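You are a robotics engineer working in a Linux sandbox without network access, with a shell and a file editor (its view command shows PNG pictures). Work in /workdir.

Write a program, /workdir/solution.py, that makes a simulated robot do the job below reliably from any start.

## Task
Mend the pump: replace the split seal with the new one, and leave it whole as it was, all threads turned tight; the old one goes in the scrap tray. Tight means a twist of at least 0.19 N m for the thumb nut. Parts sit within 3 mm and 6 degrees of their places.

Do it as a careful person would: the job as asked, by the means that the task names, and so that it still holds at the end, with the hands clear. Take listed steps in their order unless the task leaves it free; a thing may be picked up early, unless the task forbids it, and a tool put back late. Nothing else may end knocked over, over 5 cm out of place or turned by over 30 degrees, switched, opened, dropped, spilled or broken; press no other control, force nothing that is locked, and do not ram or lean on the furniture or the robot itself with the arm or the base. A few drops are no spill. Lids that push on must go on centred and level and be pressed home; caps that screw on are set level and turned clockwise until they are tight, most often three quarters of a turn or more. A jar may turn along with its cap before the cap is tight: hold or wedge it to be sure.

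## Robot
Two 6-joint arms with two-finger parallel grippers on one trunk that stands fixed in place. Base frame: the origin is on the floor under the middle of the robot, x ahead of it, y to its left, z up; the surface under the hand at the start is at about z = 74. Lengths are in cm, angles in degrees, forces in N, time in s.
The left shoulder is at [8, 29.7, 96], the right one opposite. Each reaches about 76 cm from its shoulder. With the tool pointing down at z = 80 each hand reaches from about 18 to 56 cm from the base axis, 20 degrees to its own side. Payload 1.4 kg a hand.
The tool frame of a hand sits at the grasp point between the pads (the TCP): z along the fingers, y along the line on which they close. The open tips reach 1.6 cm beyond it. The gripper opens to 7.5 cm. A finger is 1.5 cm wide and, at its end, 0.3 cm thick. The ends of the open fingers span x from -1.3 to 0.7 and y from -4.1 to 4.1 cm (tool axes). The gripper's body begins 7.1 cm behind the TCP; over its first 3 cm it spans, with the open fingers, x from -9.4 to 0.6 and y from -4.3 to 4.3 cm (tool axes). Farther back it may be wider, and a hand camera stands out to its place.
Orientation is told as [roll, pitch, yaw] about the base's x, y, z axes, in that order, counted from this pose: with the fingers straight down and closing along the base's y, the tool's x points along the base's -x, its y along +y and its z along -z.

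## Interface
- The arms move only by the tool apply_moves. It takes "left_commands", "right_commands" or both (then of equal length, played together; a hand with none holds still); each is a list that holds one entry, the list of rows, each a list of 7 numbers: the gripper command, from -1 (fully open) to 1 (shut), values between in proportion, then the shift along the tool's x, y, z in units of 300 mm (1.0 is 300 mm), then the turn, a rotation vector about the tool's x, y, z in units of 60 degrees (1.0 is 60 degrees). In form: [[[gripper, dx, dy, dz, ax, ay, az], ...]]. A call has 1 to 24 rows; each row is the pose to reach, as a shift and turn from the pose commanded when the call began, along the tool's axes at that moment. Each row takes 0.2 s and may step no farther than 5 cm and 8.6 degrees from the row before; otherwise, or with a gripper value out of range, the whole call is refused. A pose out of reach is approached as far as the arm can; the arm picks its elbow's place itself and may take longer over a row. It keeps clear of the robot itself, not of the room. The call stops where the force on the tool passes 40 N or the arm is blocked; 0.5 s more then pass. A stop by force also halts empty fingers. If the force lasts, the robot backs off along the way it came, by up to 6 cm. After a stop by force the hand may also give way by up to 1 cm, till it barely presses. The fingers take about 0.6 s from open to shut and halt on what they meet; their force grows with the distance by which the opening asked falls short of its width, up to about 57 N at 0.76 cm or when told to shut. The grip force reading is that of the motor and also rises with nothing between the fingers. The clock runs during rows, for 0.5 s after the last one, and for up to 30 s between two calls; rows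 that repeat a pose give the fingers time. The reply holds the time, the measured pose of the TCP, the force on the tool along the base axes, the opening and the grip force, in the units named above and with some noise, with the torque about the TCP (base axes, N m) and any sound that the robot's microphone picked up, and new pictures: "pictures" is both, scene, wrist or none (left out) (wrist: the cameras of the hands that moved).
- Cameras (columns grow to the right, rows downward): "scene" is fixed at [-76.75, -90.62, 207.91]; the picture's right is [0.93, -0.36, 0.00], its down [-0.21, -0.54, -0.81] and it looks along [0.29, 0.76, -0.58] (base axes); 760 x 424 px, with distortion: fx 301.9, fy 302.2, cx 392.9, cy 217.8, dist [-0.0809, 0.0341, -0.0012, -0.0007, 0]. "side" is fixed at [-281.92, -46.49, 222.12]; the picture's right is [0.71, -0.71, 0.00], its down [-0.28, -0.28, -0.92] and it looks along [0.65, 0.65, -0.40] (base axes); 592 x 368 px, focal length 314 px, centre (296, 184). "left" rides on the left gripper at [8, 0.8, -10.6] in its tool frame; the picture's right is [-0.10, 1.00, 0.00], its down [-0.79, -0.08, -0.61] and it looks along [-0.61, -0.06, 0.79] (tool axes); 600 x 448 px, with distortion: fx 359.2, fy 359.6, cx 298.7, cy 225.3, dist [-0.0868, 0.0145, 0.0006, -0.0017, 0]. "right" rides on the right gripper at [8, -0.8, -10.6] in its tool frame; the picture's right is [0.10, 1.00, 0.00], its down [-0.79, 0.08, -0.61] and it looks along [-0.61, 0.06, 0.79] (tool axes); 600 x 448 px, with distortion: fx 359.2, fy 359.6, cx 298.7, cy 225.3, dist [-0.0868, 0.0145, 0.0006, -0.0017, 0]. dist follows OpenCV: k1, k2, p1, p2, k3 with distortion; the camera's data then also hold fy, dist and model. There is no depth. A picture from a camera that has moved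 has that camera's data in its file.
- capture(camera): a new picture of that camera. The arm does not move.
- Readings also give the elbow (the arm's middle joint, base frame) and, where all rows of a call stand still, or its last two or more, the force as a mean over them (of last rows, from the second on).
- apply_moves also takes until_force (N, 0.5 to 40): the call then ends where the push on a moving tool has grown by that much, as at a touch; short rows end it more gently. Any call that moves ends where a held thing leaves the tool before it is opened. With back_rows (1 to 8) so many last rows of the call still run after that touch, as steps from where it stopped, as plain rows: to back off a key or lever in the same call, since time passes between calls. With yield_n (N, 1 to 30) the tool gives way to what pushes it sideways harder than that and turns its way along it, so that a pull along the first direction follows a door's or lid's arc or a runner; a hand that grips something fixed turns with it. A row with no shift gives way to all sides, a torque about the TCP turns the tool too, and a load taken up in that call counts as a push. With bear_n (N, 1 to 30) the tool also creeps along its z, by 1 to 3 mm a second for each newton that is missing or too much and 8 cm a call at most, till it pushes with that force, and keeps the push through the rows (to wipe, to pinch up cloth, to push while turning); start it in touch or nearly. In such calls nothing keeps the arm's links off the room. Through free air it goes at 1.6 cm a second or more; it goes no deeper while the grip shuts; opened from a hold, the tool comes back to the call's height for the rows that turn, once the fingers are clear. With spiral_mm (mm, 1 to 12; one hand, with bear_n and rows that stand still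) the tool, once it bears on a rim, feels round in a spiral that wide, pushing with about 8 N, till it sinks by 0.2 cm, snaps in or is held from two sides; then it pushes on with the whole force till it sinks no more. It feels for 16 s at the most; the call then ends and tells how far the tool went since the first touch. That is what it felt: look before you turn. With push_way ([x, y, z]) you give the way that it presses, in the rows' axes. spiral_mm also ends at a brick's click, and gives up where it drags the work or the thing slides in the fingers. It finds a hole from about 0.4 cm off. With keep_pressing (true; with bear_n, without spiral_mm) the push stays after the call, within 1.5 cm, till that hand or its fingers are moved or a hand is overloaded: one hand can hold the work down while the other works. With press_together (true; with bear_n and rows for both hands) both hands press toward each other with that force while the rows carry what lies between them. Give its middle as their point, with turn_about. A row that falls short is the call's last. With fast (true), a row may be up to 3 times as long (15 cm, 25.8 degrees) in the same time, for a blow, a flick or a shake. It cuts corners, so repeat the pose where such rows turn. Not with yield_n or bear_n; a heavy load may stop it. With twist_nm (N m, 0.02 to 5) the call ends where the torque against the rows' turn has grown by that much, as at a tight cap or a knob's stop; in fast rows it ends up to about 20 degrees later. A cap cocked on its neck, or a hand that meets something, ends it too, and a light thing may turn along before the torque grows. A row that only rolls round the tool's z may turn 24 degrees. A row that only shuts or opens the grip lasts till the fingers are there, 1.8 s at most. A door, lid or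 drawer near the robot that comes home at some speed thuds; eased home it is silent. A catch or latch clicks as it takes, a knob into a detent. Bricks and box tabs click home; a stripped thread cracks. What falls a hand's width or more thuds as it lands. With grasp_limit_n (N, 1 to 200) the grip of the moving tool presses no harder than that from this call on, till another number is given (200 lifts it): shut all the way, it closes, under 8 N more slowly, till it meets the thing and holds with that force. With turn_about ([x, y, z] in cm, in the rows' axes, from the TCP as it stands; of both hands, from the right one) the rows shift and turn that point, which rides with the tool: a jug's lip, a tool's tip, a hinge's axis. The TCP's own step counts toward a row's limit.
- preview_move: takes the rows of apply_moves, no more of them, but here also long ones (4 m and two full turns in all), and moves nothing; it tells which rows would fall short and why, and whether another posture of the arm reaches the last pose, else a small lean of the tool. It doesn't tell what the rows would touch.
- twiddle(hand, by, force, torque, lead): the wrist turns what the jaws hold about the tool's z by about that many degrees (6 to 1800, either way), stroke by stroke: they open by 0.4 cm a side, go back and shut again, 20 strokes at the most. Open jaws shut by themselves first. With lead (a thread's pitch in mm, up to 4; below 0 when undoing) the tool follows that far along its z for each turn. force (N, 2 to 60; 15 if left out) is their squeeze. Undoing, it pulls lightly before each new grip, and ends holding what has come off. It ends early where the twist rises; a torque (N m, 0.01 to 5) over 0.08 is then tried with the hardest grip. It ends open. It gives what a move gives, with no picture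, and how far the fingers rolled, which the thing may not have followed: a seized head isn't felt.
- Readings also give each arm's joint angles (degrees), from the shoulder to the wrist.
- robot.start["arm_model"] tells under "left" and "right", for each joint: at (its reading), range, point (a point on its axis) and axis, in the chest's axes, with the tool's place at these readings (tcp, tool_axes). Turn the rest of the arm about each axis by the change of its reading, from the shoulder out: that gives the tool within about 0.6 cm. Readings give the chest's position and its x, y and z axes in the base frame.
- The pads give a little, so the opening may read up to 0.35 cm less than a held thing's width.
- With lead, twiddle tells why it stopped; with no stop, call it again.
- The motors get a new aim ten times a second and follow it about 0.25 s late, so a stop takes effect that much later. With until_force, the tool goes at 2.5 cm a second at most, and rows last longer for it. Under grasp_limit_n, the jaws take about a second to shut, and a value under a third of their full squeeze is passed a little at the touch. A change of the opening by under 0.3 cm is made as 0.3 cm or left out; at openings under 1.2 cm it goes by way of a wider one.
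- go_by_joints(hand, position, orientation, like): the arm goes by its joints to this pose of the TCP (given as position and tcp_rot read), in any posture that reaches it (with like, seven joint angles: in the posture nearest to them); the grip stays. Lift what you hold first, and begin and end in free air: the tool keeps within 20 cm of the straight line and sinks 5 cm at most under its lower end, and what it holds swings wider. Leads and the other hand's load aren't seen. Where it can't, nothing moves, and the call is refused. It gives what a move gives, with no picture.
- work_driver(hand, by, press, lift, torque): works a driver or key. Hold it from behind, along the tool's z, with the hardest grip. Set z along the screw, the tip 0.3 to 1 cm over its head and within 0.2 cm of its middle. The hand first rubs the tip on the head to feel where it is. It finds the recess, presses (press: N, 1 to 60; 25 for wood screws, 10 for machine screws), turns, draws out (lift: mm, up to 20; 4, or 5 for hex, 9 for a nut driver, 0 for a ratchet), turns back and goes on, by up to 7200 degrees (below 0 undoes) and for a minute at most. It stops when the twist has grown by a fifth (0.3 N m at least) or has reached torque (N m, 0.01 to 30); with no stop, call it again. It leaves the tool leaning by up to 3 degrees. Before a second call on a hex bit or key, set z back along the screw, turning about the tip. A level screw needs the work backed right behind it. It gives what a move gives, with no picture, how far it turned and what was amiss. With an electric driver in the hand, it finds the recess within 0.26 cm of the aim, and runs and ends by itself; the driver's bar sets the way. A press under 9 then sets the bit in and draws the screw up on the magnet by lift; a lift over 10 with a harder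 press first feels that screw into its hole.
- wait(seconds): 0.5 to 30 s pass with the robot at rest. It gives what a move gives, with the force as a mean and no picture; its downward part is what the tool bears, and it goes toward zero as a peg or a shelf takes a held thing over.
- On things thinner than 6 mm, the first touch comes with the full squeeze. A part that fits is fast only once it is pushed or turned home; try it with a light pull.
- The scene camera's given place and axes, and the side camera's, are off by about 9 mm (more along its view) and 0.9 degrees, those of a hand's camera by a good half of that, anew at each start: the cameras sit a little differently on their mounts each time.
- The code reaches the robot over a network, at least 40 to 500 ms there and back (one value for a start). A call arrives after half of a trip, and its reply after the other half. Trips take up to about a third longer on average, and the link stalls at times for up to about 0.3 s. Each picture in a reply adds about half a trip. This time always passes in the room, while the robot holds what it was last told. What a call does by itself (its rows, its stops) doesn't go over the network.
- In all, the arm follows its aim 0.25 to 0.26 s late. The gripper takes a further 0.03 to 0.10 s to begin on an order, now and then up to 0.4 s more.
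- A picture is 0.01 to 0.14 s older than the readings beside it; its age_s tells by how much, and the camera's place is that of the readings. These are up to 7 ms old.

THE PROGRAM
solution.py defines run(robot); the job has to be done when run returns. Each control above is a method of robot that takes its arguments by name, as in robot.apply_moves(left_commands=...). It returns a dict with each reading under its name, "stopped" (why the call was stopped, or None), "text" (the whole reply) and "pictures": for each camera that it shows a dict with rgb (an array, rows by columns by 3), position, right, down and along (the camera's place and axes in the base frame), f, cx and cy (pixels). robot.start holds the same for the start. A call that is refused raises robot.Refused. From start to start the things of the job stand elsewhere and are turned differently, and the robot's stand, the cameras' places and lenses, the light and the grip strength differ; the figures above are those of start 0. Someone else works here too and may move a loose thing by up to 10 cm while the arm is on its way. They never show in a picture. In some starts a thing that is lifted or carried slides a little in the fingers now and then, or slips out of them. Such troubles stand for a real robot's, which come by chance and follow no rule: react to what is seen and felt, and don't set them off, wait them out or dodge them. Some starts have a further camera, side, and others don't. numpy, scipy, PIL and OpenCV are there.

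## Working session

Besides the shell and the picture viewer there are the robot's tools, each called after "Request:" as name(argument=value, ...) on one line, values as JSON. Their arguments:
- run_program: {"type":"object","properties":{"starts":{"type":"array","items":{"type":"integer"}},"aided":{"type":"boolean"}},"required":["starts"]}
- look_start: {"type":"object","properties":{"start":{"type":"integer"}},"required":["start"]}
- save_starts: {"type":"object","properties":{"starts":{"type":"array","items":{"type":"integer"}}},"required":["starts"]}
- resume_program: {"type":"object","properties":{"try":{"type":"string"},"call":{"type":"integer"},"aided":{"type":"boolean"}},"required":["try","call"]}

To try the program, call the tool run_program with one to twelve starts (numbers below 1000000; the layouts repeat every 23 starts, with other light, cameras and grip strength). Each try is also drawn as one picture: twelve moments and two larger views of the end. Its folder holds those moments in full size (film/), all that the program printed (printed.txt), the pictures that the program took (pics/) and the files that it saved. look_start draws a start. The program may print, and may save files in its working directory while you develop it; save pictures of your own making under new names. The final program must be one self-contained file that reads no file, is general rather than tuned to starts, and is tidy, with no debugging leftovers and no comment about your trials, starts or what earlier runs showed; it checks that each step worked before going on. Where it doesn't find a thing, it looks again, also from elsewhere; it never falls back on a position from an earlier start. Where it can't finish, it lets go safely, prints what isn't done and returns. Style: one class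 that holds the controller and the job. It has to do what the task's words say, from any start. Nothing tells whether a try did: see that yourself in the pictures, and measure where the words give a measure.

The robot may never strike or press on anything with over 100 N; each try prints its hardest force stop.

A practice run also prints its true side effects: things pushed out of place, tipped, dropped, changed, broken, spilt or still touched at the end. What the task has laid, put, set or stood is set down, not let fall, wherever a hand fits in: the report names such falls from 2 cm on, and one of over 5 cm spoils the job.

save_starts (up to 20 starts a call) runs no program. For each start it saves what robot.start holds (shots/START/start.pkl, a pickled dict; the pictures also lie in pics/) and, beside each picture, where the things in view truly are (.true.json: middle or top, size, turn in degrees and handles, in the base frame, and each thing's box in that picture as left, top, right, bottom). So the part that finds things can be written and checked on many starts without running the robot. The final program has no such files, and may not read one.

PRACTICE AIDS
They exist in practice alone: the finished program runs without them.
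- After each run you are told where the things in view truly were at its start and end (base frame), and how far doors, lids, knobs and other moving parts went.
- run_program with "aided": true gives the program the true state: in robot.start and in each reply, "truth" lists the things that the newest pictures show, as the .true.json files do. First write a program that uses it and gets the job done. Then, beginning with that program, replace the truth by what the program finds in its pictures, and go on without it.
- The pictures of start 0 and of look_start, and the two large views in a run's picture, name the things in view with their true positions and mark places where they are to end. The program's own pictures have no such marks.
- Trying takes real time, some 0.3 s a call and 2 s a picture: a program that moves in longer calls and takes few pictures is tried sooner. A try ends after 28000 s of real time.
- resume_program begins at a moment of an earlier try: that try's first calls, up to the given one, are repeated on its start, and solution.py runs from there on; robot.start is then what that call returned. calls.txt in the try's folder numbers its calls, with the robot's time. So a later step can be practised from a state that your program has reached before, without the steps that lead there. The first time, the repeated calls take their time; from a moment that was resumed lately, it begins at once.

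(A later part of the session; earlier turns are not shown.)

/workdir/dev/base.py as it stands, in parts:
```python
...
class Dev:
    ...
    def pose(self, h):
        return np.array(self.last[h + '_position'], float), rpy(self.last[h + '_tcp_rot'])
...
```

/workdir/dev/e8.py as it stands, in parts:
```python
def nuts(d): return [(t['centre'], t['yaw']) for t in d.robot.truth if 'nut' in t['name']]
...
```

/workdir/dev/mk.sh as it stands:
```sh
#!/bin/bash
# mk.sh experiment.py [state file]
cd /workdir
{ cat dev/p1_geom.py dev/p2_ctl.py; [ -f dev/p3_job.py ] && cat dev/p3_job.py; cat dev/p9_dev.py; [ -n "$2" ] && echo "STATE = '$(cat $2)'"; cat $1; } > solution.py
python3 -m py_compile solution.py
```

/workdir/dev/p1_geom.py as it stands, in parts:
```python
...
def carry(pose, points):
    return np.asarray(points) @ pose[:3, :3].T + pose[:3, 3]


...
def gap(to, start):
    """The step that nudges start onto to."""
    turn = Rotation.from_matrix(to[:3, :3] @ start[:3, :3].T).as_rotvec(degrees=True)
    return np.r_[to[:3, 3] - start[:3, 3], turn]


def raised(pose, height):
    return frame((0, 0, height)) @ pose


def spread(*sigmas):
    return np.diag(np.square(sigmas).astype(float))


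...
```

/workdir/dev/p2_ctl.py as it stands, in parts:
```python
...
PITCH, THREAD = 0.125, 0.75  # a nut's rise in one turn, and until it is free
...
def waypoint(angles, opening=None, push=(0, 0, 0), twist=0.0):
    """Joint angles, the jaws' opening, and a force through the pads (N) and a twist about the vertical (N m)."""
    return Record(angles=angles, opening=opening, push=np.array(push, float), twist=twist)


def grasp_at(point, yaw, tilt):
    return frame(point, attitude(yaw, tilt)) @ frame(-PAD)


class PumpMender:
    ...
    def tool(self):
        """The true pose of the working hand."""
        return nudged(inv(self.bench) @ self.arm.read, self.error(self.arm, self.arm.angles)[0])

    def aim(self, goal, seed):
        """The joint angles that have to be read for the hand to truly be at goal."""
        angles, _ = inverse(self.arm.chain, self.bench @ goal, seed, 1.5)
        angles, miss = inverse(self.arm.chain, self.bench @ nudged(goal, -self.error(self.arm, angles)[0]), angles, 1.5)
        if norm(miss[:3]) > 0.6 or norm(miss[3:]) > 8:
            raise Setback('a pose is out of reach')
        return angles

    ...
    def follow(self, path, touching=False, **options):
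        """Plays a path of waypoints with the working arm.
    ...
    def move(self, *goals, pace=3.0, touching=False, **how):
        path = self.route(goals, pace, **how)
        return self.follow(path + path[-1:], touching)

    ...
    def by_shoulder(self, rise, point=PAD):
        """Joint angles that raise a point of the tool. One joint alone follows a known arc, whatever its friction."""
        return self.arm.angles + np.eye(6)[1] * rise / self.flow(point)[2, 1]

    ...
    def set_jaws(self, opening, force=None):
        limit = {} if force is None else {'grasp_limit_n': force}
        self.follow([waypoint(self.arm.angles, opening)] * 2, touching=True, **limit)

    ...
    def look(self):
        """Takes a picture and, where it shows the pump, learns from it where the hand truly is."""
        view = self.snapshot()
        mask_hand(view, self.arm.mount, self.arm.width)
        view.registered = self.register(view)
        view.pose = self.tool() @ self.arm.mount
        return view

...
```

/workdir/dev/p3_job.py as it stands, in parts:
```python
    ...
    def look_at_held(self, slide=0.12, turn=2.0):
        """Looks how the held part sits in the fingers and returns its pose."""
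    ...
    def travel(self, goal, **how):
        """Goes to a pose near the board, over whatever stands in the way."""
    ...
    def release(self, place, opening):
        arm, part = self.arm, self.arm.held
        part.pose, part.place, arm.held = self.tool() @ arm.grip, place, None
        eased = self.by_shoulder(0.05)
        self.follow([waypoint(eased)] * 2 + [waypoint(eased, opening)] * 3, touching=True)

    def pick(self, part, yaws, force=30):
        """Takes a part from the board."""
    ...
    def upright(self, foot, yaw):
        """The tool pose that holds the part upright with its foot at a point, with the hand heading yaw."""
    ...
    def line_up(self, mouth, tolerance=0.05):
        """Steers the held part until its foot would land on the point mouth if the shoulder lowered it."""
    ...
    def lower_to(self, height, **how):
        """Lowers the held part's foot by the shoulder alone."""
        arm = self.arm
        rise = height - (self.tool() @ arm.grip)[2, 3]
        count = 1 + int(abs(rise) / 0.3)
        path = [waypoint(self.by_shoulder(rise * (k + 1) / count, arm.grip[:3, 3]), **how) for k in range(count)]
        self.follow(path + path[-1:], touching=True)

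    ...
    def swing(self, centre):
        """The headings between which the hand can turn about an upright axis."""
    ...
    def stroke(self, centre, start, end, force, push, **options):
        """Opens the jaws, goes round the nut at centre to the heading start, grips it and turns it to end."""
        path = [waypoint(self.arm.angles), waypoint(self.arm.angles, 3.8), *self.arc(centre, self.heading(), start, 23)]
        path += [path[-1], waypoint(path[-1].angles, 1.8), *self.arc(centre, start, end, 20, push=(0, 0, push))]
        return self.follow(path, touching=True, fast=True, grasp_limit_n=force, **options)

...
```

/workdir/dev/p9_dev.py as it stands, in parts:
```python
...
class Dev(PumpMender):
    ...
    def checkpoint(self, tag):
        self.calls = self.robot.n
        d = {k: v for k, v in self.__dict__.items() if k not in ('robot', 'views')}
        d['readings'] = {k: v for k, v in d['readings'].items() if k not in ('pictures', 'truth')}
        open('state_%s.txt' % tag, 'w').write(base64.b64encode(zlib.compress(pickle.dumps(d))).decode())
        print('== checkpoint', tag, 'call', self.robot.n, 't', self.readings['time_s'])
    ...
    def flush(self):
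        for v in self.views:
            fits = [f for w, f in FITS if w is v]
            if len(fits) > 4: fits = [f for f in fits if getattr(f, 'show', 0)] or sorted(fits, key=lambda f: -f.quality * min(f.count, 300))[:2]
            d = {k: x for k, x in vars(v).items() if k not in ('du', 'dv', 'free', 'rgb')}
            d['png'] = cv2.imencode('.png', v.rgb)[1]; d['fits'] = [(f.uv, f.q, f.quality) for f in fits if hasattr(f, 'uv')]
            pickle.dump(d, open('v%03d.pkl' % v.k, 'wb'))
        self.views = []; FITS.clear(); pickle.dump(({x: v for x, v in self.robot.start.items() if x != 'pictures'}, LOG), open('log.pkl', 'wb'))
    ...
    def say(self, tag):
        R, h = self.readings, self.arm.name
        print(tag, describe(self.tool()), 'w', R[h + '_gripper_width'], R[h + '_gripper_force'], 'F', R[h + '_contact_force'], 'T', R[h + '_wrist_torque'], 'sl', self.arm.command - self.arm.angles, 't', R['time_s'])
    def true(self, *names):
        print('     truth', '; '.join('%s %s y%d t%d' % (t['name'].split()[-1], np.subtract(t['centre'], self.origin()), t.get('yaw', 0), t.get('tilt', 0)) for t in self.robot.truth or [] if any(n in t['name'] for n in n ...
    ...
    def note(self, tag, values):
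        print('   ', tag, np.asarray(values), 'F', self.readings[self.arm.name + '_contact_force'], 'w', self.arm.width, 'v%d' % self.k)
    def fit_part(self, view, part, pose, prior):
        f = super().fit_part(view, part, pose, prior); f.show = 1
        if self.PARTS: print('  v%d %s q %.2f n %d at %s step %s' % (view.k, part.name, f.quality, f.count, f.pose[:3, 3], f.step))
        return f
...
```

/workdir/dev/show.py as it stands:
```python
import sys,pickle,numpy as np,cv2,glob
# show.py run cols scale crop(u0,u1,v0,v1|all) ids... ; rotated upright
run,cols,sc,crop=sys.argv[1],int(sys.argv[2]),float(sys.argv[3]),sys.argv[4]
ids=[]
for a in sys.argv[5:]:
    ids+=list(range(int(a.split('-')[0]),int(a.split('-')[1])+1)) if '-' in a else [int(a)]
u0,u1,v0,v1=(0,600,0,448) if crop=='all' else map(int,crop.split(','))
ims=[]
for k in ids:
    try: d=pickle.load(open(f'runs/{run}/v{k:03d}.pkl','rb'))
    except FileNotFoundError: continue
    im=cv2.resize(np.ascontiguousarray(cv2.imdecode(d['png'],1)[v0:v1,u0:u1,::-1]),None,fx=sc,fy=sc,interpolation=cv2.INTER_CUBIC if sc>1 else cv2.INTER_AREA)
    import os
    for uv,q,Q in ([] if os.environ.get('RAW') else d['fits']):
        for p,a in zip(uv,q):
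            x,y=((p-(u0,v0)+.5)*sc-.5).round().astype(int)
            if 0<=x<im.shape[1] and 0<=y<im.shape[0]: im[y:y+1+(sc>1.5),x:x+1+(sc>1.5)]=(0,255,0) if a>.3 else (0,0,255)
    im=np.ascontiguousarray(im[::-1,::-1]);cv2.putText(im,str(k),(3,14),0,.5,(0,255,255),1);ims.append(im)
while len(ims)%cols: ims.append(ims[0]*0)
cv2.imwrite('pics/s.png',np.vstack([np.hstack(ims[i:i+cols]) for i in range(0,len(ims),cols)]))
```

Request:
resume_program(try="022_start0", call=227, aided=true)

```text
start 0: the program ran to its end; ended at 403 s after 40 calls; force stops 0; side effects: pmp yoke is still touched; picture: runs/023_start0/film.png
truly, at the start (base frame, cm): new seal middle [52.9, 2.8, 75.3], turned 132.0 degrees; pump cylinder middle [49.0, 16.0, 82.2], turned -90.0 degrees; pump piston middle [49.0, 16.0, 85.0], turned -90.0 degrees; stroke spacer middle [49.0, 16.0, 82.2], turned -90.0 degrees; guide bush middle [49.0, 16.0, 86.0], turned -90.0 degrees; pump yoke middle [49.0, 16.0, 86.9], turned -90.0 degrees; thumb nut middle [49.0, 20.5, 88.2], turned -90.0 degrees; split seal middle [49.0, 16.0, 78.5], turned -90.0 degrees; scrap tray top [58.0, -10.5, 75.2], turned -90.0 degrees; orange cloth middle [44.4, -32.3, 76.5], its own corners [[53.0, -29.8, 74.5], [51.2, -36.8, 74.5], [47.8, -36.5, 75.0], [38.3, -24.0, 74.5]], 26% lying open; cloth tray middle [46.0, -32.5, 75.2], turned -90.0 degrees; scrap tray middle [58.0, -10.5, 76.2], turned -90.0 degrees; valve block middle [49.0, 16.0, 81.8], turned -90.0 degrees; service board middle [49.0, 16.0, 74.4], turned -90.0 degrees
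truly, at the end (base frame, cm): new seal middle [48.7, 16.3, 78.5], turned 74.0 degrees; pump cylinder middle [48.7, 16.1, 82.2], turned -91.0 degrees; pump piston middle [48.7, 16.1, 86.3], turned -90.0 degrees; guide bush middle [48.7, 16.1, 86.0], turned -91.0 degrees; pump yoke middle [48.7, 16.1, 87.0], turned -90.0 degrees; split seal middle [39.0, 5.7, 75.3], turned -30.0 degrees; scrap tray top [58.0, -10.5, 75.2], turned -90.0 degrees; valve block middle [48.7, 16.1, 81.8], turned -90.0 degrees; service board middle [49.0, 16.0, 74.4], turned -90.0 degrees; pump leaflet middle [76.4, 16.3, 87.3], turned -90.0 degrees; orange cloth middle [44.4, -32.3, 76.5], its own corners [[53.0, -29.8, 74.5], [51.2, -36.8, 74.5], [47.8, -36.5, 75.0], [38.3, -24.0, 74.5]], 26% lying open; scrap tray middle [58.0, -10.5, 76.2], turned -90.0 degrees; cloth tray middle [46.0, -32.5, 75.2], turned -90.0 degrees; pink mailer front wall middle [45.0, 23.7, 50.1], turned to 0.0 degrees (shut 90.0, open 0.0)
truly, parts that move: pink mailer front wall turns from 90 (shut) to 0 (open) degrees: 0 at the start, 0 to 0 on the way, 0 at the end
08 -0.03 -0.65 -0.04  0.5 ]
  v92 yoke q 0.87 n 171 at [ 0.93 16.9   0.09] step [0.02 0.02 0.07 0.32 0.03 0.01]
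  v93 yoke q 0.83 n 186 at [ 0.98 16.92  0.1 ] step [ 0.04  0.02  0.01  0.06  0.03 -0.09]
    grip [ 3.36 27.8 ] F [1.4, 0.6, -0.2] w 3.36 v93
picked [ 1.06 17.03  2.2 ] yaw -89.9 tilt 20.6 roll 0.1 w 3.36 27.8 F [1.4, 0.6, -0.2] T [0.0, 0.01, 0.0] sl [-0.01 -0.22  0.51 -0.25  0.14  0.1 ] t 379.5
     truth yoke [ 1.  16.8  0.5] y-91 t0
  v94 yoke q 0.76 n 151 at [ 1.18 16.65  2.96] step [ 0.01 -0.03  0.05 -0.22  0.33 -0.28]
[ 1.18 16.65  2.96 -0.16 -0.01  0.22]
     truth yoke [ 1.3 16.7  3.3] y-90 t0
  v95 yoke q 0.77 n 151 at [-0.06 -0.27 17.27] step [-0.   -0.   -0.01 -0.06 -0.08 -0.05]
[-0.06 -0.27 17.27 -0.41 -0.11 -0.25]
     truth yoke [ 0.  -0.3 17.5] y-91 t0; block [0. 0. 7.] y-90 t0
  v96 yoke q 0.77 n 151 at [ 0.02 -0.06 15.89] step [ 0.   -0.   -0.    0.03  0.   -0.  ]
[ 0.02 -0.06 15.89  0.03  0.31  0.47]
     truth yoke [ 0.  -0.2 16.2] y-90 t1; block [0. 0. 7.] y-90 t0
== checkpoint yokeover call 245 t 387.0
    line [0.25 0.17 0.03 0.84 0.32 0.42] F [8.3, -3.3, 1.0] w 3.36 v97
    line [ 0.1   0.11  0.07  0.79  0.07 -0.13] F [-1.0, -0.6, -1.5] w 3.36 v98
    line [ 0.09  0.1  -0.25  0.77 -0.07 -0.24] F [-0.7, 1.0, -0.7] w 3.36 v99
    line [ 0.01  0.11  0.05  0.89 -0.42 -0.21] F [-2.9, 0.1, -1.3] w 3.36 v100
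    line [ 0.1   0.08  0.06  0.91 -0.2  -0.35] F [-0.1, 0.2, -1.5] w 3.36 v101
    line [-0.07  0.14 -0.24  0.92 -0.41 -0.37] F [5.8, -0.4, 0.1] w 3.36 v102
     truth yoke [ 0.2 -0.1 15.2] y-90 t1; block [0. 0. 7.] y-90 t0
    down [-0.04 -0.05 13.65  0.68  1.7   0.23] F [-0.9, -0.6, 0.3] w 3.36 v103
     truth bush [ 0.   0.  11.2] y-91 t0; yoke [ 0.  0. 14.] y-90 t2; block [0. 0. 7.] y-90 t0
    down [-0.09 -0.07 13.08  0.89  2.14  0.18] F [-1.1, 0.3, -0.1] w 3.36 v104
     truth bush [ 0.   0.  11.2] y-91 t0; yoke [ 0.   0.  13.4] y-90 t3; block [0. 0. 7.] y-90 t0
    down [-0.07 -0.06 12.24  0.8   3.41  0.17] F [-4.3, 1.1, -1.3] w 3.36 v105
     truth bush [ 0.   0.  11.2] y-91 t0; yoke [ 0.   0.  12.7] y-90 t3; block [0. 0. 7.] y-90 t0
    down [-0.03 -0.07 11.76  0.73  3.12  0.17] F [-3.1, 0.5, -0.9] w 3.36 v106
     truth bush [ 0.   0.  11.2] y-91 t0; yoke [ 0.   0.  12.2] y-90 t4; block [0. 0. 7.] y-90 t0
    down [-0.03 -0.1  11.72  0.68  3.03  0.19] F [-3.5, 0.8, 0.7] w 3.36 v107
     truth bush [ 0.   0.  11.2] y-91 t0; yoke [ 0.   0.  12.2] y-90 t4; block [0. 0. 7.] y-90 t0
== checkpoint yokeon call 267 t 402.6
```

```bash
cd /workdir; head -32 runs/023_start0/printed.txt | cut -c1-200
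```

```text
down [-0.58  0.   16.27] yaw -0.1 tilt 20.4 roll -0.5 w 1.12 36.3 F [2.8, -0.6, 2.2] T [0.02, 0.17, -0.04] sl [ 0.24  0.31  1.4  -2.13  0.92  0.52] t 365.7
     truth piston [ 0.1  0.  11.5] y-90 t0
     truth cylinder [0.  0.1 7.4] y-91 t0; piston [ 0.1  0.  11.5] y-90 t0; block [0. 0. 7.] y-90 t0
== checkpoint barreldone call 231 t 368.8
  v91 yoke q 0.79 n 148 at [ 0.91 16.89  0.02] step [ 0.15 -0.08 -0.03 -0.65 -0.04  0.5 ]
  v92 yoke q 0.87 n 171 at [ 0.93 16.9   0.09] step [0.02 0.02 0.07 0.32 0.03 0.01]
  v93 yoke q 0.83 n 186 at [ 0.98 16.92  0.1 ] step [ 0.04  0.02  0.01  0.06  0.03 -0.09]
    grip [ 3.36 27.8 ] F [1.4, 0.6, -0.2] w 3.36 v93
picked [ 1.06 17.03  2.2 ] yaw -89.9 tilt 20.6 roll 0.1 w 3.36 27.8 F [1.4, 0.6, -0.2] T [0.0, 0.01, 0.0] sl [-0.01 -0.22  0.51 -0.25  0.14  0.1 ] t 379.5
     truth yoke [ 1.  16.8  0.5] y-91 t0
  v94 yoke q 0.76 n 151 at [ 1.18 16.65  2.96] step [ 0.01 -0.03  0.05 -0.22  0.33 -0.28]
[ 1.18 16.65  2.96 -0.16 -0.01  0.22]
     truth yoke [ 1.3 16.7  3.3] y-90 t0
  v95 yoke q 0.77 n 151 at [-0.06 -0.27 17.27] step [-0.   -0.   -0.01 -0.06 -0.08 -0.05]
[-0.06 -0.27 17.27 -0.41 -0.11 -0.25]
     truth yoke [ 0.  -0.3 17.5] y-91 t0; block [0. 0. 7.] y-90 t0
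  v96 yoke q 0.77 n 151 at [ 0.02 -0.06 15.89] step [ 0.   -0.   -0.    0.03  0.   -0.  ]
[ 0.02 -0.06 15.89  0.03  0.31  0.47]
     truth yoke [ 0.  -0.2 16.2] y-90 t1; block [0. 0. 7.] y-90 t0
== checkpoint yokeover call 245 t 387.0
    line [0.25 0.17 0.03 0.84 0.32 0.42] F [8.3, -3.3, 1.0] w 3.36 v97
    line [ 0.1   0.11  0.07  0.79  0.07 -0.13] F [-1.0, -0.6, -1.5] w 3.36 v98
    line [ 0.09  0.1  -0.25  0.77 -0.07 -0.24] F [-0.7, 1.0, -0.7] w 3.36 v99
    line [ 0.01  0.11  0.05  0.89 -0.42 -0.21] F [-2.9, 0.1, -1.3] w 3.36 v100
    line [ 0.1   0.08  0.06  0.91 -0.2  -0.35] F [-0.1, 0.2, -1.5] w 3.36 v101
    line [-0.07  0.14 -0.24  0.92 -0.41 -0.37] F [5.8, -0.4, 0.1] w 3.36 v102
     truth yoke [ 0.2 -0.1 15.2] y-90 t1; block [0. 0. 7.] y-90 t0
    down [-0.04 -0.05 13.65  0.68  1.7   0.23] F [-0.9, -0.6, 0.3] w 3.36 v103
     truth bush [ 0.   0.  11.2] y-91 t0; yoke [ 0.  0. 14.] y-90 t2; block [0. 0. 7.] y-90 t0
    down [-0.09 -0.07 13.08  0.89  2.14  0.18] F [-1.1, 0.3, -0.1] w 3.36 v104
     truth bush [ 0.   0.  11.2] y-91 t0; yoke [ 0.   0.  13.4] y-90 t3; block [0. 0. 7.] y-90 t0
    down [-0.07 -0.06 12.24  0.8   3.41  0.17] F [-4.3, 1.1, -1.3] w 3.36 v105
```

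```bash
cd /workdir; cat > dev/e21.py <<'E'
def run(robot):
    d = Dev(robot); d.VERBOSE = False; d.PARTS = True; arm = d.arm; part = d.yoke
    try:
        d.release('pump', 5.2); part.pose = part.seat; d.true('yoke')
        d.move(grasp_at((0, 0, 15.7), -90, 20), pace=1.5); d.look(); d.true('yoke', 'piston')
        d.set_jaws(3); d.follow([waypoint(arm.angles, 0)] * 7, touching=True, grasp_limit_n=30); d.say('rod')
        for push in (0, 2, 4, 6, 8, 12):
            d.follow([waypoint(d.aim(grasp_at((0, 0, 14.4), -90, 20), arm.angles), push=(0, 0, -push))] * 3, touching=True); d.say('push %d' % push); d.look(); d.true('piston')
        d.follow([waypoint(d.by_shoulder(0.05))] * 2, touching=True); d.set_jaws(4)
        d.move(grasp_at((0, 0, 18), -90, 20), pace=1.5); d.look(); d.true('yoke', 'piston')
        nut = d.nuts[1]
        d.pick(nut, [0], 25); d.say('picked'); d.true('nut')
        d.move(raised(d.tool(), 3), pace=1.5); print(gap(d.look_at_held(.2, 2), np.eye(4))); d.true('nut')
        centre = carry(nut.seat, (0, 0, nut.pad)); low, high = d.swing(centre); print(low, high)
        mouth = np.array([0, centre[1], 14.])
        d.travel(d.upright(mouth + (0, 0, 2.5), high)); print(gap(d.look_at_held(), np.eye(4))); d.true('nut', 'block')
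        d.move(d.upright(mouth + (0, 0, .8), high), pace=1); d.PARTS = False
        d.line_up(mouth, .08); d.true('nut')
        for z in (13.5, 13.0):
            d.lower_to(z); p = d.look_at_held(.1, 3); d.note('down', np.r_[gap(p, np.eye(4))]); d.true('nut')
        d.checkpoint('nuton')
    finally:
        d.flush()
E
dev/mk.sh dev/e21.py runs/023_start0/state_yokeon.txt
```

```text
(no output)
```

Request:
resume_program(try="023_start0", call=267, aided=true)

```text
start 0: the program ran to its end; ended at 446 s after 44 calls; force stops 0; side effects: pmp nut1 is still touched; picture: runs/024_start0/film.png
truly, at the start (base frame, cm): new seal middle [52.9, 2.8, 75.3], turned 132.0 degrees; pump cylinder middle [49.0, 16.0, 82.2], turned -90.0 degrees; pump piston middle [49.0, 16.0, 85.0], turned -90.0 degrees; stroke spacer middle [49.0, 16.0, 82.2], turned -90.0 degrees; guide bush middle [49.0, 16.0, 86.0], turned -90.0 degrees; pump yoke middle [49.0, 16.0, 86.9], turned -90.0 degrees; thumb nut middle [49.0, 20.5, 88.2], turned -90.0 degrees; split seal middle [49.0, 16.0, 78.5], turned -90.0 degrees; scrap tray top [58.0, -10.5, 75.2], turned -90.0 degrees; orange cloth middle [44.4, -32.3, 76.5], its own corners [[53.0, -29.8, 74.5], [51.2, -36.8, 74.5], [47.8, -36.5, 75.0], [38.3, -24.0, 74.5]], 26% lying open; cloth tray middle [46.0, -32.5, 75.2], turned -90.0 degrees; scrap tray middle [58.0, -10.5, 76.2], turned -90.0 degrees; valve block middle [49.0, 16.0, 81.8], turned -90.0 degrees; service board middle [49.0, 16.0, 74.4], turned -90.0 degrees
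truly, at the end (base frame, cm): new seal middle [48.7, 16.3, 78.5], turned 74.0 degrees; pump cylinder middle [48.7, 16.2, 82.2], turned -91.0 degrees; pump piston middle [48.6, 16.2, 85.0], turned -91.0 degrees; stroke spacer middle [48.6, 16.2, 82.2], turned -91.0 degrees; guide bush middle [48.7, 16.2, 86.0], turned -91.0 degrees; pump yoke middle [48.7, 16.1, 86.9], turned -90.0 degrees; thumb nut middle [40.0, 42.6, 75.6], turned -141.0 degrees; thumb nut middle [48.7, 11.8, 89.6], turned -88.0 degrees; split seal middle [39.0, 5.7, 75.3], turned -30.0 degrees; scrap tray top [58.0, -10.5, 75.2], turned -90.0 degrees; valve block middle [48.7, 16.1, 81.8], turned -90.0 degrees; service board middle [49.0, 16.0, 74.4], turned -90.0 degrees; scrap tray middle [58.0, -10.5, 76.2], turned -90.0 degrees; pump leaflet middle [76.4, 16.3, 87.3], turned -90.0 degrees; orange cloth middle [44.4, -32.3, 76.5], its own corners [[53.0, -29.8, 74.5], [51.2, -36.8, 74.5], [47.8, -36.5, 75.0], [38.3, -24.0, 74.5]], 26% lying open; cloth tray middle [46.0, -32.5, 75.2], turned -90.0 degrees
truly, parts that move: pink mailer front wall turns from 90 (shut) to 0 (open) degrees: 0 at the start, 0 to 0 on the way, 0 at the end
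96  1.51  1.01  1.38  0.56] t 412.8
     truth piston [-0.1  0.1 10.2] y-91 t0
push 6 [ 0.05  0.04 15.15] yaw -90.3 tilt 20.4 roll -0.2 w 1.12 26.5 F [1.1, -0.5, 8.8] T [-0.02, -0.03, -0.05] sl [-0.24  2.51  1.9   1.32  1.59 -0.08] t 414.2
     truth piston [-0.1  0.1 10.2] y-91 t0
push 8 [ 0.1   0.03 15.13] yaw -90.3 tilt 20.4 roll -0.0 w 1.12 26.3 F [1.5, -2.1, 10.1] T [0.0, 0.02, 0.03] sl [-0.22  3.12  2.19  1.75  1.78  0.17] t 415.6
     truth piston [-0.1  0.1 10.2] y-91 t0
push 12 [-0.    0.05 15.06] yaw -90.1 tilt 20.2 roll -0.4 w 1.12 26.5 F [-1.0, 0.9, 12.3] T [-0.01, -0.08, -0.04] sl [-0.26  4.15  3.1   1.92  2.07  0.32] t 417.0
     truth piston [-0.1  0.1 10.2] y-91 t0
     truth piston [-0.1  0.1 10.2] y-91 t0; yoke [ 0.   0.  12.1] y-90 t0
  v116 right nut q 0.47 n 70 at [-8.85 20.62 -0.25] step [ 0.05 -0.09 -0.03  0.06  0.14 -0.05]
  v117 right nut q 0.54 n 73 at [-8.91 20.59 -0.17] step [-0.05 -0.04  0.08 -0.08 -0.18  0.01]
  v118 right nut q 0.58 n 75 at [-9.03 20.69 -0.13] step [-0.13  0.1   0.04  0.03 -0.26  0.  ]
    grip [ 2.46 22.4 ] F [-0.7, -0.5, 0.3] w 2.46 v118
picked [-9.4  20.26  1.75] yaw 0.3 tilt 20.3 roll -0.6 w 2.46 22.4 F [-0.7, -0.5, 0.3] T [-0.01, -0.03, -0.02] sl [-0.24  0.01 -0.08  0.09 -0.03 -0.35] t 431.0
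     truth nut [-8.7 26.5  0.8] y-141 t0; nut [-9.  20.4  0.8] y-158 t1
  v119 right nut q 0.73 n 46 at [-9.2  20.12  2.62] step [-0.23  0.02  0.12 -0.69  0.36  0.01]
[-9.2  20.12  2.62 -1.2   0.82  0.46]
     truth nut [-8.7 26.5  0.8] y-141 t0; nut [-9.  20.2  3.4] y-158 t2
-110 70
  v120 right nut q 0.66 n 47 at [ 0.57 -4.49 16.47] step [-0.02 -0.05  0.04 -0.4  -0.03  0.  ]
[ 0.57 -4.49 16.47 -0.49  0.23 70.57]
     truth nut [-8.7 26.5  0.8] y-141 t0; nut [ 0.6 -4.3 17.1] y-88 t2; block [0. 0. 7.] y-90 t0
    line [ 0.25 -0.31  0.    0.96  0.31  0.52] F [5.5, -2.4, 0.2] w 2.46 v121
    line [ 0.09 -0.09  0.    0.92  0.31  1.29] F [-4.3, 1.8, -1.8] w 2.46 v122
    line [ 0.13 -0.01  0.    0.93  0.61  1.71] F [-1.0, -0.4, -1.2] w 2.46 v123
    line [-0.06 -0.03  0.    0.83  0.19  1.65] F [3.1, -1.8, 1.1] w 2.46 v124
     truth nut [-8.7 26.5  0.8] y-141 t0; nut [ 0.2 -4.4 15.5] y-88 t1
    down [ 0.01 -4.45 14.08 -0.61  1.86 70.84] F [1.7, -1.4, 3.0] w 2.46 v125
     truth nut [-8.7 26.5  0.8] y-141 t0; nut [ 0.  -4.3 14.8] y-88 t1
    down [ 0.02 -4.44 14.05 -0.38  2.03 70.78] F [-5.1, 2.1, 1.8] w 2.46 v126
     truth nut [-8.7 26.5  0.8] y-141 t0; nut [ 0.  -4.3 14.8] y-88 t0
== checkpoint nuton call 311 t 446.0
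```

```bash
cd /workdir; head -32 runs/024_start0/printed.txt | cut -c1-200
```

```text
     truth yoke [ 0.   0.  12.1] y-90 t0
     truth piston [ 0.   0.  11.5] y-90 t0; yoke [ 0.   0.  12.1] y-90 t0
rod [-0.   -0.02 16.59] yaw -90.1 tilt 20.7 roll -0.1 w 1.12 27.6 F [-1.6, 0.8, 0.0] T [-0.04, -0.02, 0.01] sl [ 0.06 -0.03  0.05  0.09  0.17 -0.17] t 408.9
push 0 [ 0.13  0.2  15.42] yaw -90.1 tilt 20.6 roll 0.2 w 1.12 27.1 F [2.2, -1.3, 2.6] T [0.01, 0.12, 0.01] sl [-0.18  0.61  1.09 -0.68  1.04 -0.38] t 410.0
     truth piston [ 0.   0.1 10.4] y-90 t0
push 2 [-0.01  0.12 15.19] yaw -90.4 tilt 20.5 roll -0.1 w 1.12 26.8 F [1.3, -1.1, 2.2] T [0.03, 0.06, 0.06] sl [-0.25  1.42  1.12  0.76  1.21 -0.09] t 411.4
     truth piston [-0.1  0.1 10.2] y-91 t0
push 4 [ 0.03  0.07 15.18] yaw -90.2 tilt 20.4 roll -0.2 w 1.12 26.8 F [-1.6, -0.9, 4.8] T [-0.01, -0.11, -0.07] sl [-0.23  1.96  1.51  1.01  1.38  0.56] t 412.8
     truth piston [-0.1  0.1 10.2] y-91 t0
push 6 [ 0.05  0.04 15.15] yaw -90.3 tilt 20.4 roll -0.2 w 1.12 26.5 F [1.1, -0.5, 8.8] T [-0.02, -0.03, -0.05] sl [-0.24  2.51  1.9   1.32  1.59 -0.08] t 414.2
     truth piston [-0.1  0.1 10.2] y-91 t0
push 8 [ 0.1   0.03 15.13] yaw -90.3 tilt 20.4 roll -0.0 w 1.12 26.3 F [1.5, -2.1, 10.1] T [0.0, 0.02, 0.03] sl [-0.22  3.12  2.19  1.75  1.78  0.17] t 415.6
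     truth piston [-0.1  0.1 10.2] y-91 t0
push 12 [-0.    0.05 15.06] yaw -90.1 tilt 20.2 roll -0.4 w 1.12 26.5 F [-1.0, 0.9, 12.3] T [-0.01, -0.08, -0.04] sl [-0.26  4.15  3.1   1.92  2.07  0.32] t 417.0
     truth piston [-0.1  0.1 10.2] y-91 t0
     truth piston [-0.1  0.1 10.2] y-91 t0; yoke [ 0.   0.  12.1] y-90 t0
  v116 right nut q 0.47 n 70 at [-8.85 20.62 -0.25] step [ 0.05 -0.09 -0.03  0.06  0.14 -0.05]
  v117 right nut q 0.54 n 73 at [-8.91 20.59 -0.17] step [-0.05 -0.04  0.08 -0.08 -0.18  0.01]
  v118 right nut q 0.58 n 75 at [-9.03 20.69 -0.13] step [-0.13  0.1   0.04  0.03 -0.26  0.  ]
    grip [ 2.46 22.4 ] F [-0.7, -0.5, 0.3] w 2.46 v118
picked [-9.4  20.26  1.75] yaw 0.3 tilt 20.3 roll -0.6 w 2.46 22.4 F [-0.7, -0.5, 0.3] T [-0.01, -0.03, -0.02] sl [-0.24  0.01 -0.08  0.09 -0.03 -0.35] t 431.0
     truth nut [-8.7 26.5  0.8] y-141 t0; nut [-9.  20.4  0.8] y-158 t1
  v119 right nut q 0.73 n 46 at [-9.2  20.12  2.62] step [-0.23  0.02  0.12 -0.69  0.36  0.01]
[-9.2  20.12  2.62 -1.2   0.82  0.46]
     truth nut [-8.7 26.5  0.8] y-141 t0; nut [-9.  20.2  3.4] y-158 t2
-110 70
  v120 right nut q 0.66 n 47 at [ 0.57 -4.49 16.47] step [-0.02 -0.05  0.04 -0.4  -0.03  0.  ]
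[ 0.57 -4.49 16.47 -0.49  0.23 70.57]
     truth nut [-8.7 26.5  0.8] y-141 t0; nut [ 0.6 -4.3 17.1] y-88 t2; block [0. 0. 7.] y-90 t0
    line [ 0.25 -0.31  0.    0.96  0.31  0.52] F [5.5, -2.4, 0.2] w 2.46 v121
    line [ 0.09 -0.09  0.    0.92  0.31  1.29] F [-4.3, 1.8, -1.8] w 2.46 v122
    line [ 0.13 -0.01  0.    0.93  0.61  1.71] F [-1.0, -0.4, -1.2] w 2.46 v123
```

```bash
cd /workdir; python3 dev/show.py 024_start0 3 2 180,420,110,330 118 119 120 124 125 126
```

```text
(no output)
```

View /workdir/pics/s.png

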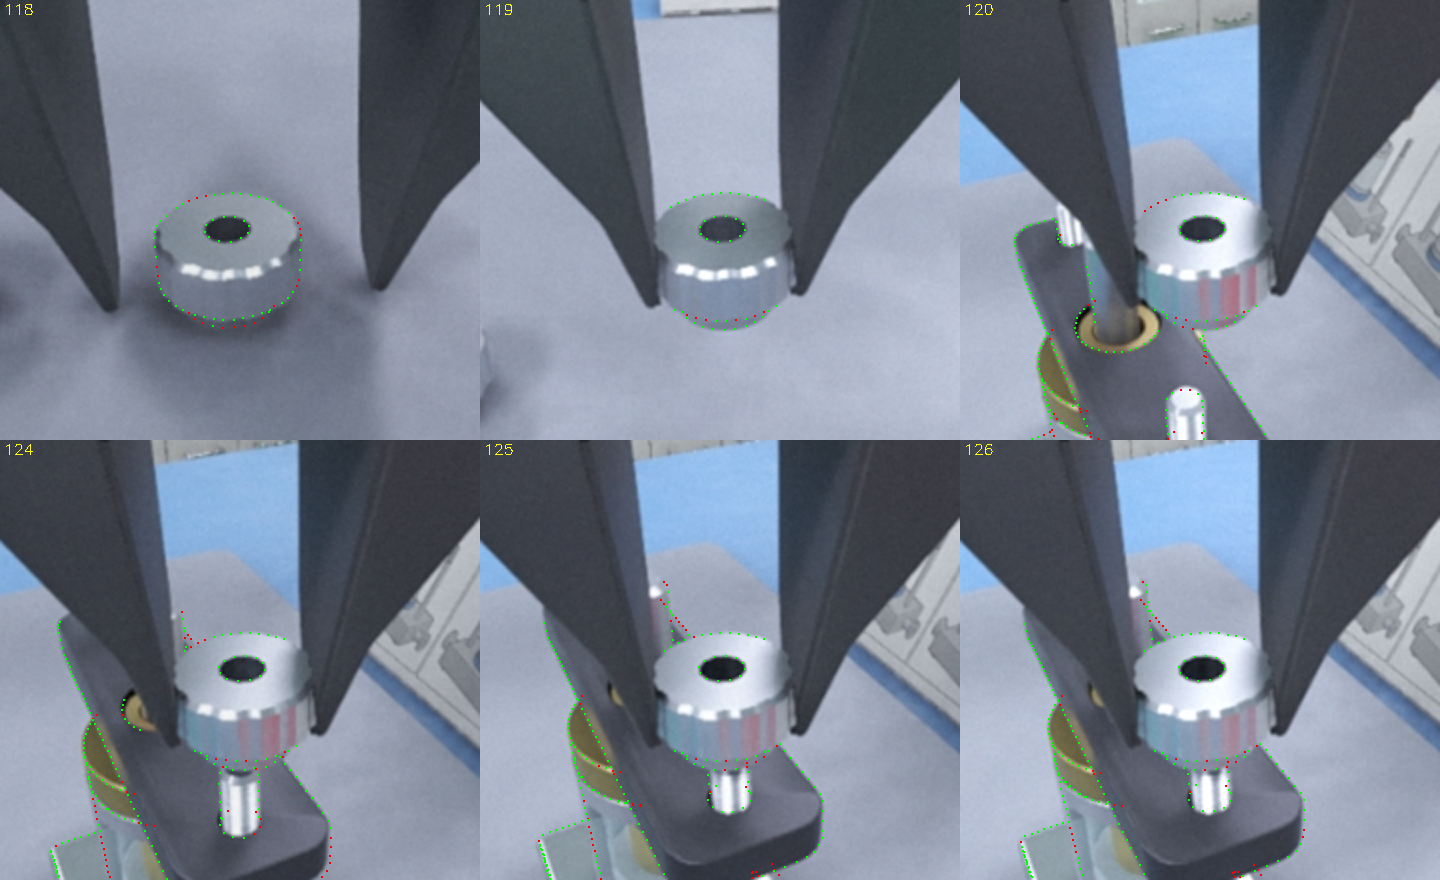

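```bash
cd /workdir; cat > dev/e22.py <<'E'
def run(robot):
    d = Dev(robot); d.VERBOSE = False; d.PARTS = False; arm = d.arm; nut = d.nuts[1]
    try:
        def see(tag):
            p = d.look_at_held(.1, 3); d.note(tag, np.r_[gap(p, np.eye(4))]); d.true('nut', 'block')
        def turn(a, b, z, push):
            path = []; angles = arm.angles
            for yaw in np.linspace(a, b, 1 + int(abs(a - b) / 10))[1:]:
                angles = d.aim(d.upright((0, -4.5, z), yaw), angles); path.append(waypoint(angles, push=(0, 0, -push)))
            d.follow(path, touching=True, fast=True)
        for a in (70, 40, 10, -20, -50, -80):
            turn(a, a - 30, 13.6, 1.5); see('yaw %d' % (a - 30))
        d.checkpoint('nutturned')
    finally:
        d.flush()
E
dev/mk.sh dev/e22.py runs/024_start0/state_nuton.txt
```

```text
(no output)
```

Request:
resume_program(try="024_start0", call=311, aided=true)

```text
start 0: the program ran to its end; ended at 456 s after 12 calls; force stops 0; side effects: pmp nut1 is still touched; picture: runs/025_start0/film.png
truly, at the start (base frame, cm): new seal middle [52.9, 2.8, 75.3], turned 132.0 degrees; pump cylinder middle [49.0, 16.0, 82.2], turned -90.0 degrees; pump piston middle [49.0, 16.0, 85.0], turned -90.0 degrees; stroke spacer middle [49.0, 16.0, 82.2], turned -90.0 degrees; guide bush middle [49.0, 16.0, 86.0], turned -90.0 degrees; pump yoke middle [49.0, 16.0, 86.9], turned -90.0 degrees; thumb nut middle [49.0, 20.5, 88.2], turned -90.0 degrees; split seal middle [49.0, 16.0, 78.5], turned -90.0 degrees; scrap tray top [58.0, -10.5, 75.2], turned -90.0 degrees; orange cloth middle [44.4, -32.3, 76.5], its own corners [[53.0, -29.8, 74.5], [51.2, -36.8, 74.5], [47.8, -36.5, 75.0], [38.3, -24.0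, 74.5]], 26% lying open; cloth tray middle [46.0, -32.5, 75.2], turned -90.0 degrees; scrap tray middle [58.0, -10.5, 76.2], turned -90.0 degrees; valve block middle [49.0, 16.0, 81.8], turned -90.0 degrees; service board middle [49.0, 16.0, 74.4], turned -90.0 degrees
truly, at the end (base frame, cm): pump cylinder middle [48.7, 16.2, 82.2], turned -91.0 degrees; pump piston middle [48.6, 16.2, 85.0], turned -91.0 degrees; guide bush middle [48.7, 16.2, 86.0], turned -91.0 degrees; pump yoke middle [48.7, 16.1, 86.9], turned -90.0 degrees; thumb nut middle [48.7, 11.6, 88.9], turned 93.0 degrees; split seal middle [39.0, 5.7, 75.3], turned -30.0 degrees; scrap tray top [58.0, -10.5, 75.2], turned -90.0 degrees; valve block middle [48.7, 16.1, 81.8], turned -90.0 degrees; service board middle [49.0, 16.0, 74.4], turned -90.0 degrees; scrap tray middle [58.0, -10.5, 76.2], turned -90.0 degrees; pump leaflet middle [76.4, 16.3, 87.3], turned -90.0 degrees; orange cloth middle [44.4, -32.3, 76.5], its own corners [[53.0, -29.8, 74.5], [51.2, -36.8, 74.5], [47.8, -36.5, 75.0], [38.3, -24.0, 74.5]], 26% lying open; cloth tray middle [46.0, -32.5, 75.2], turned -90.0 degrees; pink mailer front wall middle [45.0, 23.7, 50.1], turned to 0.0 degrees (shut 90.0, open 0.0)
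truly, parts that move: pink mailer front wall turns from 90 (shut) to 0 (open) degrees: 0 at the start, 0 to 0 on the way, 0 at the end
    yaw 40 [-0.11 -4.61 13.45 -0.05  1.04 40.22] F [2.4, -2.3, 1.8] w 2.46 v127
     truth nut [ 0.  -4.5 14.1] y-118 t0; block [0. 0. 7.] y-90 t0
    yaw 10 [-0.16 -4.53 13.46 -0.39  1.85 10.48] F [7.4, -4.4, 1.4] w 2.46 v128
     truth nut [ 0.  -4.5 14.1] y-148 t0; block [0. 0. 7.] y-90 t0
    yaw -20 [ -0.14  -4.44  13.46   0.04   0.72 -19.59] F [2.3, -1.9, 1.4] w 2.46 v129
     truth nut [ 0.  -4.5 14.1] y-178 t0; block [0. 0. 7.] y-90 t0
    yaw -50 [ -0.05  -4.41  13.37  -0.01   1.29 -49.64] F [-5.9, 1.3, -0.5] w 2.46 v130
     truth nut [ 0.  -4.5 14.1] y152 t0; block [0. 0. 7.] y-90 t0
    yaw -80 [  0.04  -4.32  13.44   1.01   0.7  -79.38] F [1.0, 0.3, 0.7] w 2.46 v131
     truth nut [ 0.  -4.5 14.1] y123 t0; block [0. 0. 7.] y-90 t0
    yaw -110 [   0.14   -4.36   13.38    1.68    1.14 -109.16] F [-7.6, 2.8, -1.9] w 2.46 v132
     truth nut [ 0.  -4.5 14.1] y93 t0; block [0. 0. 7.] y-90 t0
== checkpoint nutturned call 323 t 455.6
```

```bash
cd /workdir; cat > dev/e23.py <<'E'
def run(robot):
    d = Dev(robot); d.VERBOSE = False; d.PARTS = False; arm = d.arm; nut = d.nuts[1]
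    try:
        arm.held = None; nut.place = None
        centre = carry(nut.seat, (0, 0, nut.pad)); low, high = d.swing(centre)
        for count in range(1, 20):
            rise = max(0, THREAD - .05 - PITCH * count * (high - low) / 360)
            if count == 9: d.checkpoint('nutlow')
            done = d.stroke(centre + (0, 0, rise), high, low, 12, -2, twist_nm=.15)
            d.say('stroke %d %s' % (count, done))
            fit = d.fit_part(d.look(), nut, raised(nut.seat, rise), spread(0.1, 0.1, 0.35, 1.5, 1.5, 1))
            print('      ', fit.pose[:3, 3]); d.true('nut', 'block')
            if not done and count > 8: break
        d.checkpoint('nutseated')
    finally:
        d.flush()
E
dev/mk.sh dev/e23.py runs/025_start0/state_nutturned.txt
```

```text
(no output)
```

Request:
resume_program(try="025_start0", call=323, aided=true)

```text
start 0: the program ran to its end; ended at 620 s after 38 calls; force stops 0; side effects: pmp nut1 is still touched; picture: runs/026_start0/film.png
truly, at the start (base frame, cm): new seal middle [52.9, 2.8, 75.3], turned 132.0 degrees; pump cylinder middle [49.0, 16.0, 82.2], turned -90.0 degrees; pump piston middle [49.0, 16.0, 85.0], turned -90.0 degrees; stroke spacer middle [49.0, 16.0, 82.2], turned -90.0 degrees; guide bush middle [49.0, 16.0, 86.0], turned -90.0 degrees; pump yoke middle [49.0, 16.0, 86.9], turned -90.0 degrees; thumb nut middle [49.0, 20.5, 88.2], turned -90.0 degrees; split seal middle [49.0, 16.0, 78.5], turned -90.0 degrees; scrap tray top [58.0, -10.5, 75.2], turned -90.0 degrees; orange cloth middle [44.4, -32.3, 76.5], its own corners [[53.0, -29.8, 74.5], [51.2, -36.8, 74.5], [47.8, -36.5, 75.0], [38.3, -24.0, 74.5]], 26% lying open; cloth tray middle [46.0, -32.5, 75.2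], turned -90.0 degrees; scrap tray middle [58.0, -10.5, 76.2], turned -90.0 degrees; valve block middle [49.0, 16.0, 81.8], turned -90.0 degrees; service board middle [49.0, 16.0, 74.4], turned -90.0 degrees
truly, at the end (base frame, cm): new seal middle [48.7, 16.3, 78.5], turned 74.0 degrees; pump cylinder middle [48.7, 16.2, 82.2], turned -91.0 degrees; pump piston middle [48.7, 16.2, 85.0], turned -91.0 degrees; stroke spacer middle [48.7, 16.2, 82.2], turned -91.0 degrees; guide bush middle [48.7, 16.2, 86.0], turned -91.0 degrees; pump yoke middle [48.7, 16.1, 87.2], turned -91.0 degrees; thumb nut middle [48.7, 11.6, 88.0], turned 13.0 degrees; split seal middle [39.0, 5.7, 75.3], turned -30.0 degrees; scrap tray top [58.0, -10.5, 75.2], turned -90.0 degrees; valve block middle [48.7, 16.1, 81.8], turned -90.0 degrees; service board middle [49.0, 16.0, 74.4], turned -90.0 degrees; scrap tray middle [58.0, -10.5, 76.2], turned -90.0 degrees; pump leaflet middle [76.4, 16.3, 87.3], turned -90.0 degrees; orange cloth middle [44.4, -32.3, 76.5], its own corners [[53.0, -29.8, 74.5], [51.2, -36.8, 74.5], [47.8, -36.5, 75.0], [38.3, -24.0, 74.5]], 26% lying open; cloth tray middle [46.0, -32.5, 75.2], turned -90.0 degrees; pink mailer front wall middle [45.0, 23.7, 50.1], turned to 0.0 degrees (shut 90.0, open 0.0)
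truly, parts that move: pink mailer front wall turns from 90 (shut) to 0 (open) degrees: 0 at the start, 0 to 0 on the way, 0 at the end
0.18 -0.62] t 540.8
       [ 0.07 -4.51 12.67]
     truth nut [ 0.  -4.5 13.5] y83 t0; block [0. 0. 7.] y-90 t0
stroke 11 True [ 0.16 -4.38 14.64] yaw -119.8 tilt 20.4 roll -0.4 w 2.46 9.1 F [-8.7, 1.8, 0.4] T [-0.07, -0.12, 0.08] sl [-0.33  1.88 -0.37  0.49  0.08 -0.46] t 549.7
       [ 0.03 -4.52 12.55]
     truth nut [ 0.  -4.5 13.4] y-98 t0; block [0. 0. 7.] y-90 t0
stroke 12 True [ 0.23 -4.41 14.54] yaw -119.7 tilt 20.5 roll -0.8 w 2.46 10.1 F [-9.3, 2.4, -0.1] T [-0.06, -0.22, 0.07] sl [-0.29  1.2   0.56 -0.27  0.83 -0.33] t 557.8
       [ 0.05 -4.51 12.5 ]
     truth nut [ 0.  -4.5 13.3] y82 t0; block [0. 0. 7.] y-90 t0
stroke 13 True [ 0.28 -4.33 14.61] yaw -119.5 tilt 20.4 roll -0.7 w 2.49 9.1 F [-9.4, 2.2, -0.3] T [-0.05, -0.12, 0.09] sl [-0.24  1.28  0.61 -0.24  0.38 -0.68] t 566.4
       [ 0.05 -4.52 12.45]
     truth nut [ 0.  -4.5 13.3] y-97 t0; block [0. 0. 7.] y-90 t0
stroke 14 True [ 0.29 -4.41 14.64] yaw -119.2 tilt 20.9 roll 0.3 w 2.63 10.7 F [-3.9, 0.6, 0.4] T [-0.08, -0.09, 0.14] sl [-0.15  1.61 -0.02  0.91  0.55 -1.28] t 575.4
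       [ 0.04 -4.51 12.4 ]
     truth nut [ 0.  -4.5 13.2] y99 t0; block [0. 0. 7.] y-90 t0
stroke 15 True [ 0.41 -4.18 14.36] yaw -119.0 tilt 20.3 roll -0.1 w 2.63 12.6 F [-0.4, -0.9, 0.8] T [0.03, 0.08, 0.12] sl [-0.11  1.13  0.29  0.83 -0.11 -1.33] t 583.9
       [ 0.05 -4.5  12.4 ]
     truth nut [ 0.  -4.5 13.2] y53 t0; block [0. 0. 7.] y-90 t0
stroke 16 True [ 0.39 -4.06 14.31] yaw -119.4 tilt 19.9 roll -0.1 w 2.63 11.8 F [-4.3, 1.7, 0.0] T [-0.02, -0.13, 0.1] sl [-0.11  1.28 -0.04  0.92 -0.42 -0.91] t 592.4
       [ 0.04 -4.49 12.37]
     truth nut [ 0.  -4.5 13.2] y20 t0; block [0. 0. 7.] y-90 t0
stroke 17 True [ 0.4  -4.13 14.39] yaw -118.8 tilt 20.1 roll -0.1 w 2.63 11.6 F [-5.6, 0.9, -0.3] T [0.04, -0.08, 0.12] sl [-0.1   1.23  0.2   0.81 -0.23 -1.49] t 602.0
       [ 0.04 -4.5  12.39]
     truth nut [ 0.  -4.5 13.2] y13 t0; block [0. 0. 7.] y-90 t0
stroke 18 True [ 0.23 -4.43 14.33] yaw -119.4 tilt 20.9 roll -0.1 w 2.63 10.4 F [-5.9, 0.7, 0.4] T [0.04, 0.02, 0.16] sl [-0.23  1.1   0.25  0.58  0.55 -0.98] t 611.3
       [ 0.04 -4.5  12.38]
     truth nut [ 0.  -4.5 13.2] y13 t0; block [0. 0. 7.] y-90 t0
stroke 19 True [ 0.35 -4.28 14.3 ] yaw -118.9 tilt 20.4 roll -0.1 w 2.63 11.0 F [-2.7, 0.9, -0.2] T [-0.05, -0.18, 0.18] sl [-0.16  1.11  0.15  0.92  0.06 -1.45] t 619.9
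       [ 0.03 -4.51 12.4 ]
     truth nut [ 0.  -4.5 13.2] y13 t0; block [0. 0. 7.] y-90 t0
== checkpoint nutseated call 361 t 619.9
```

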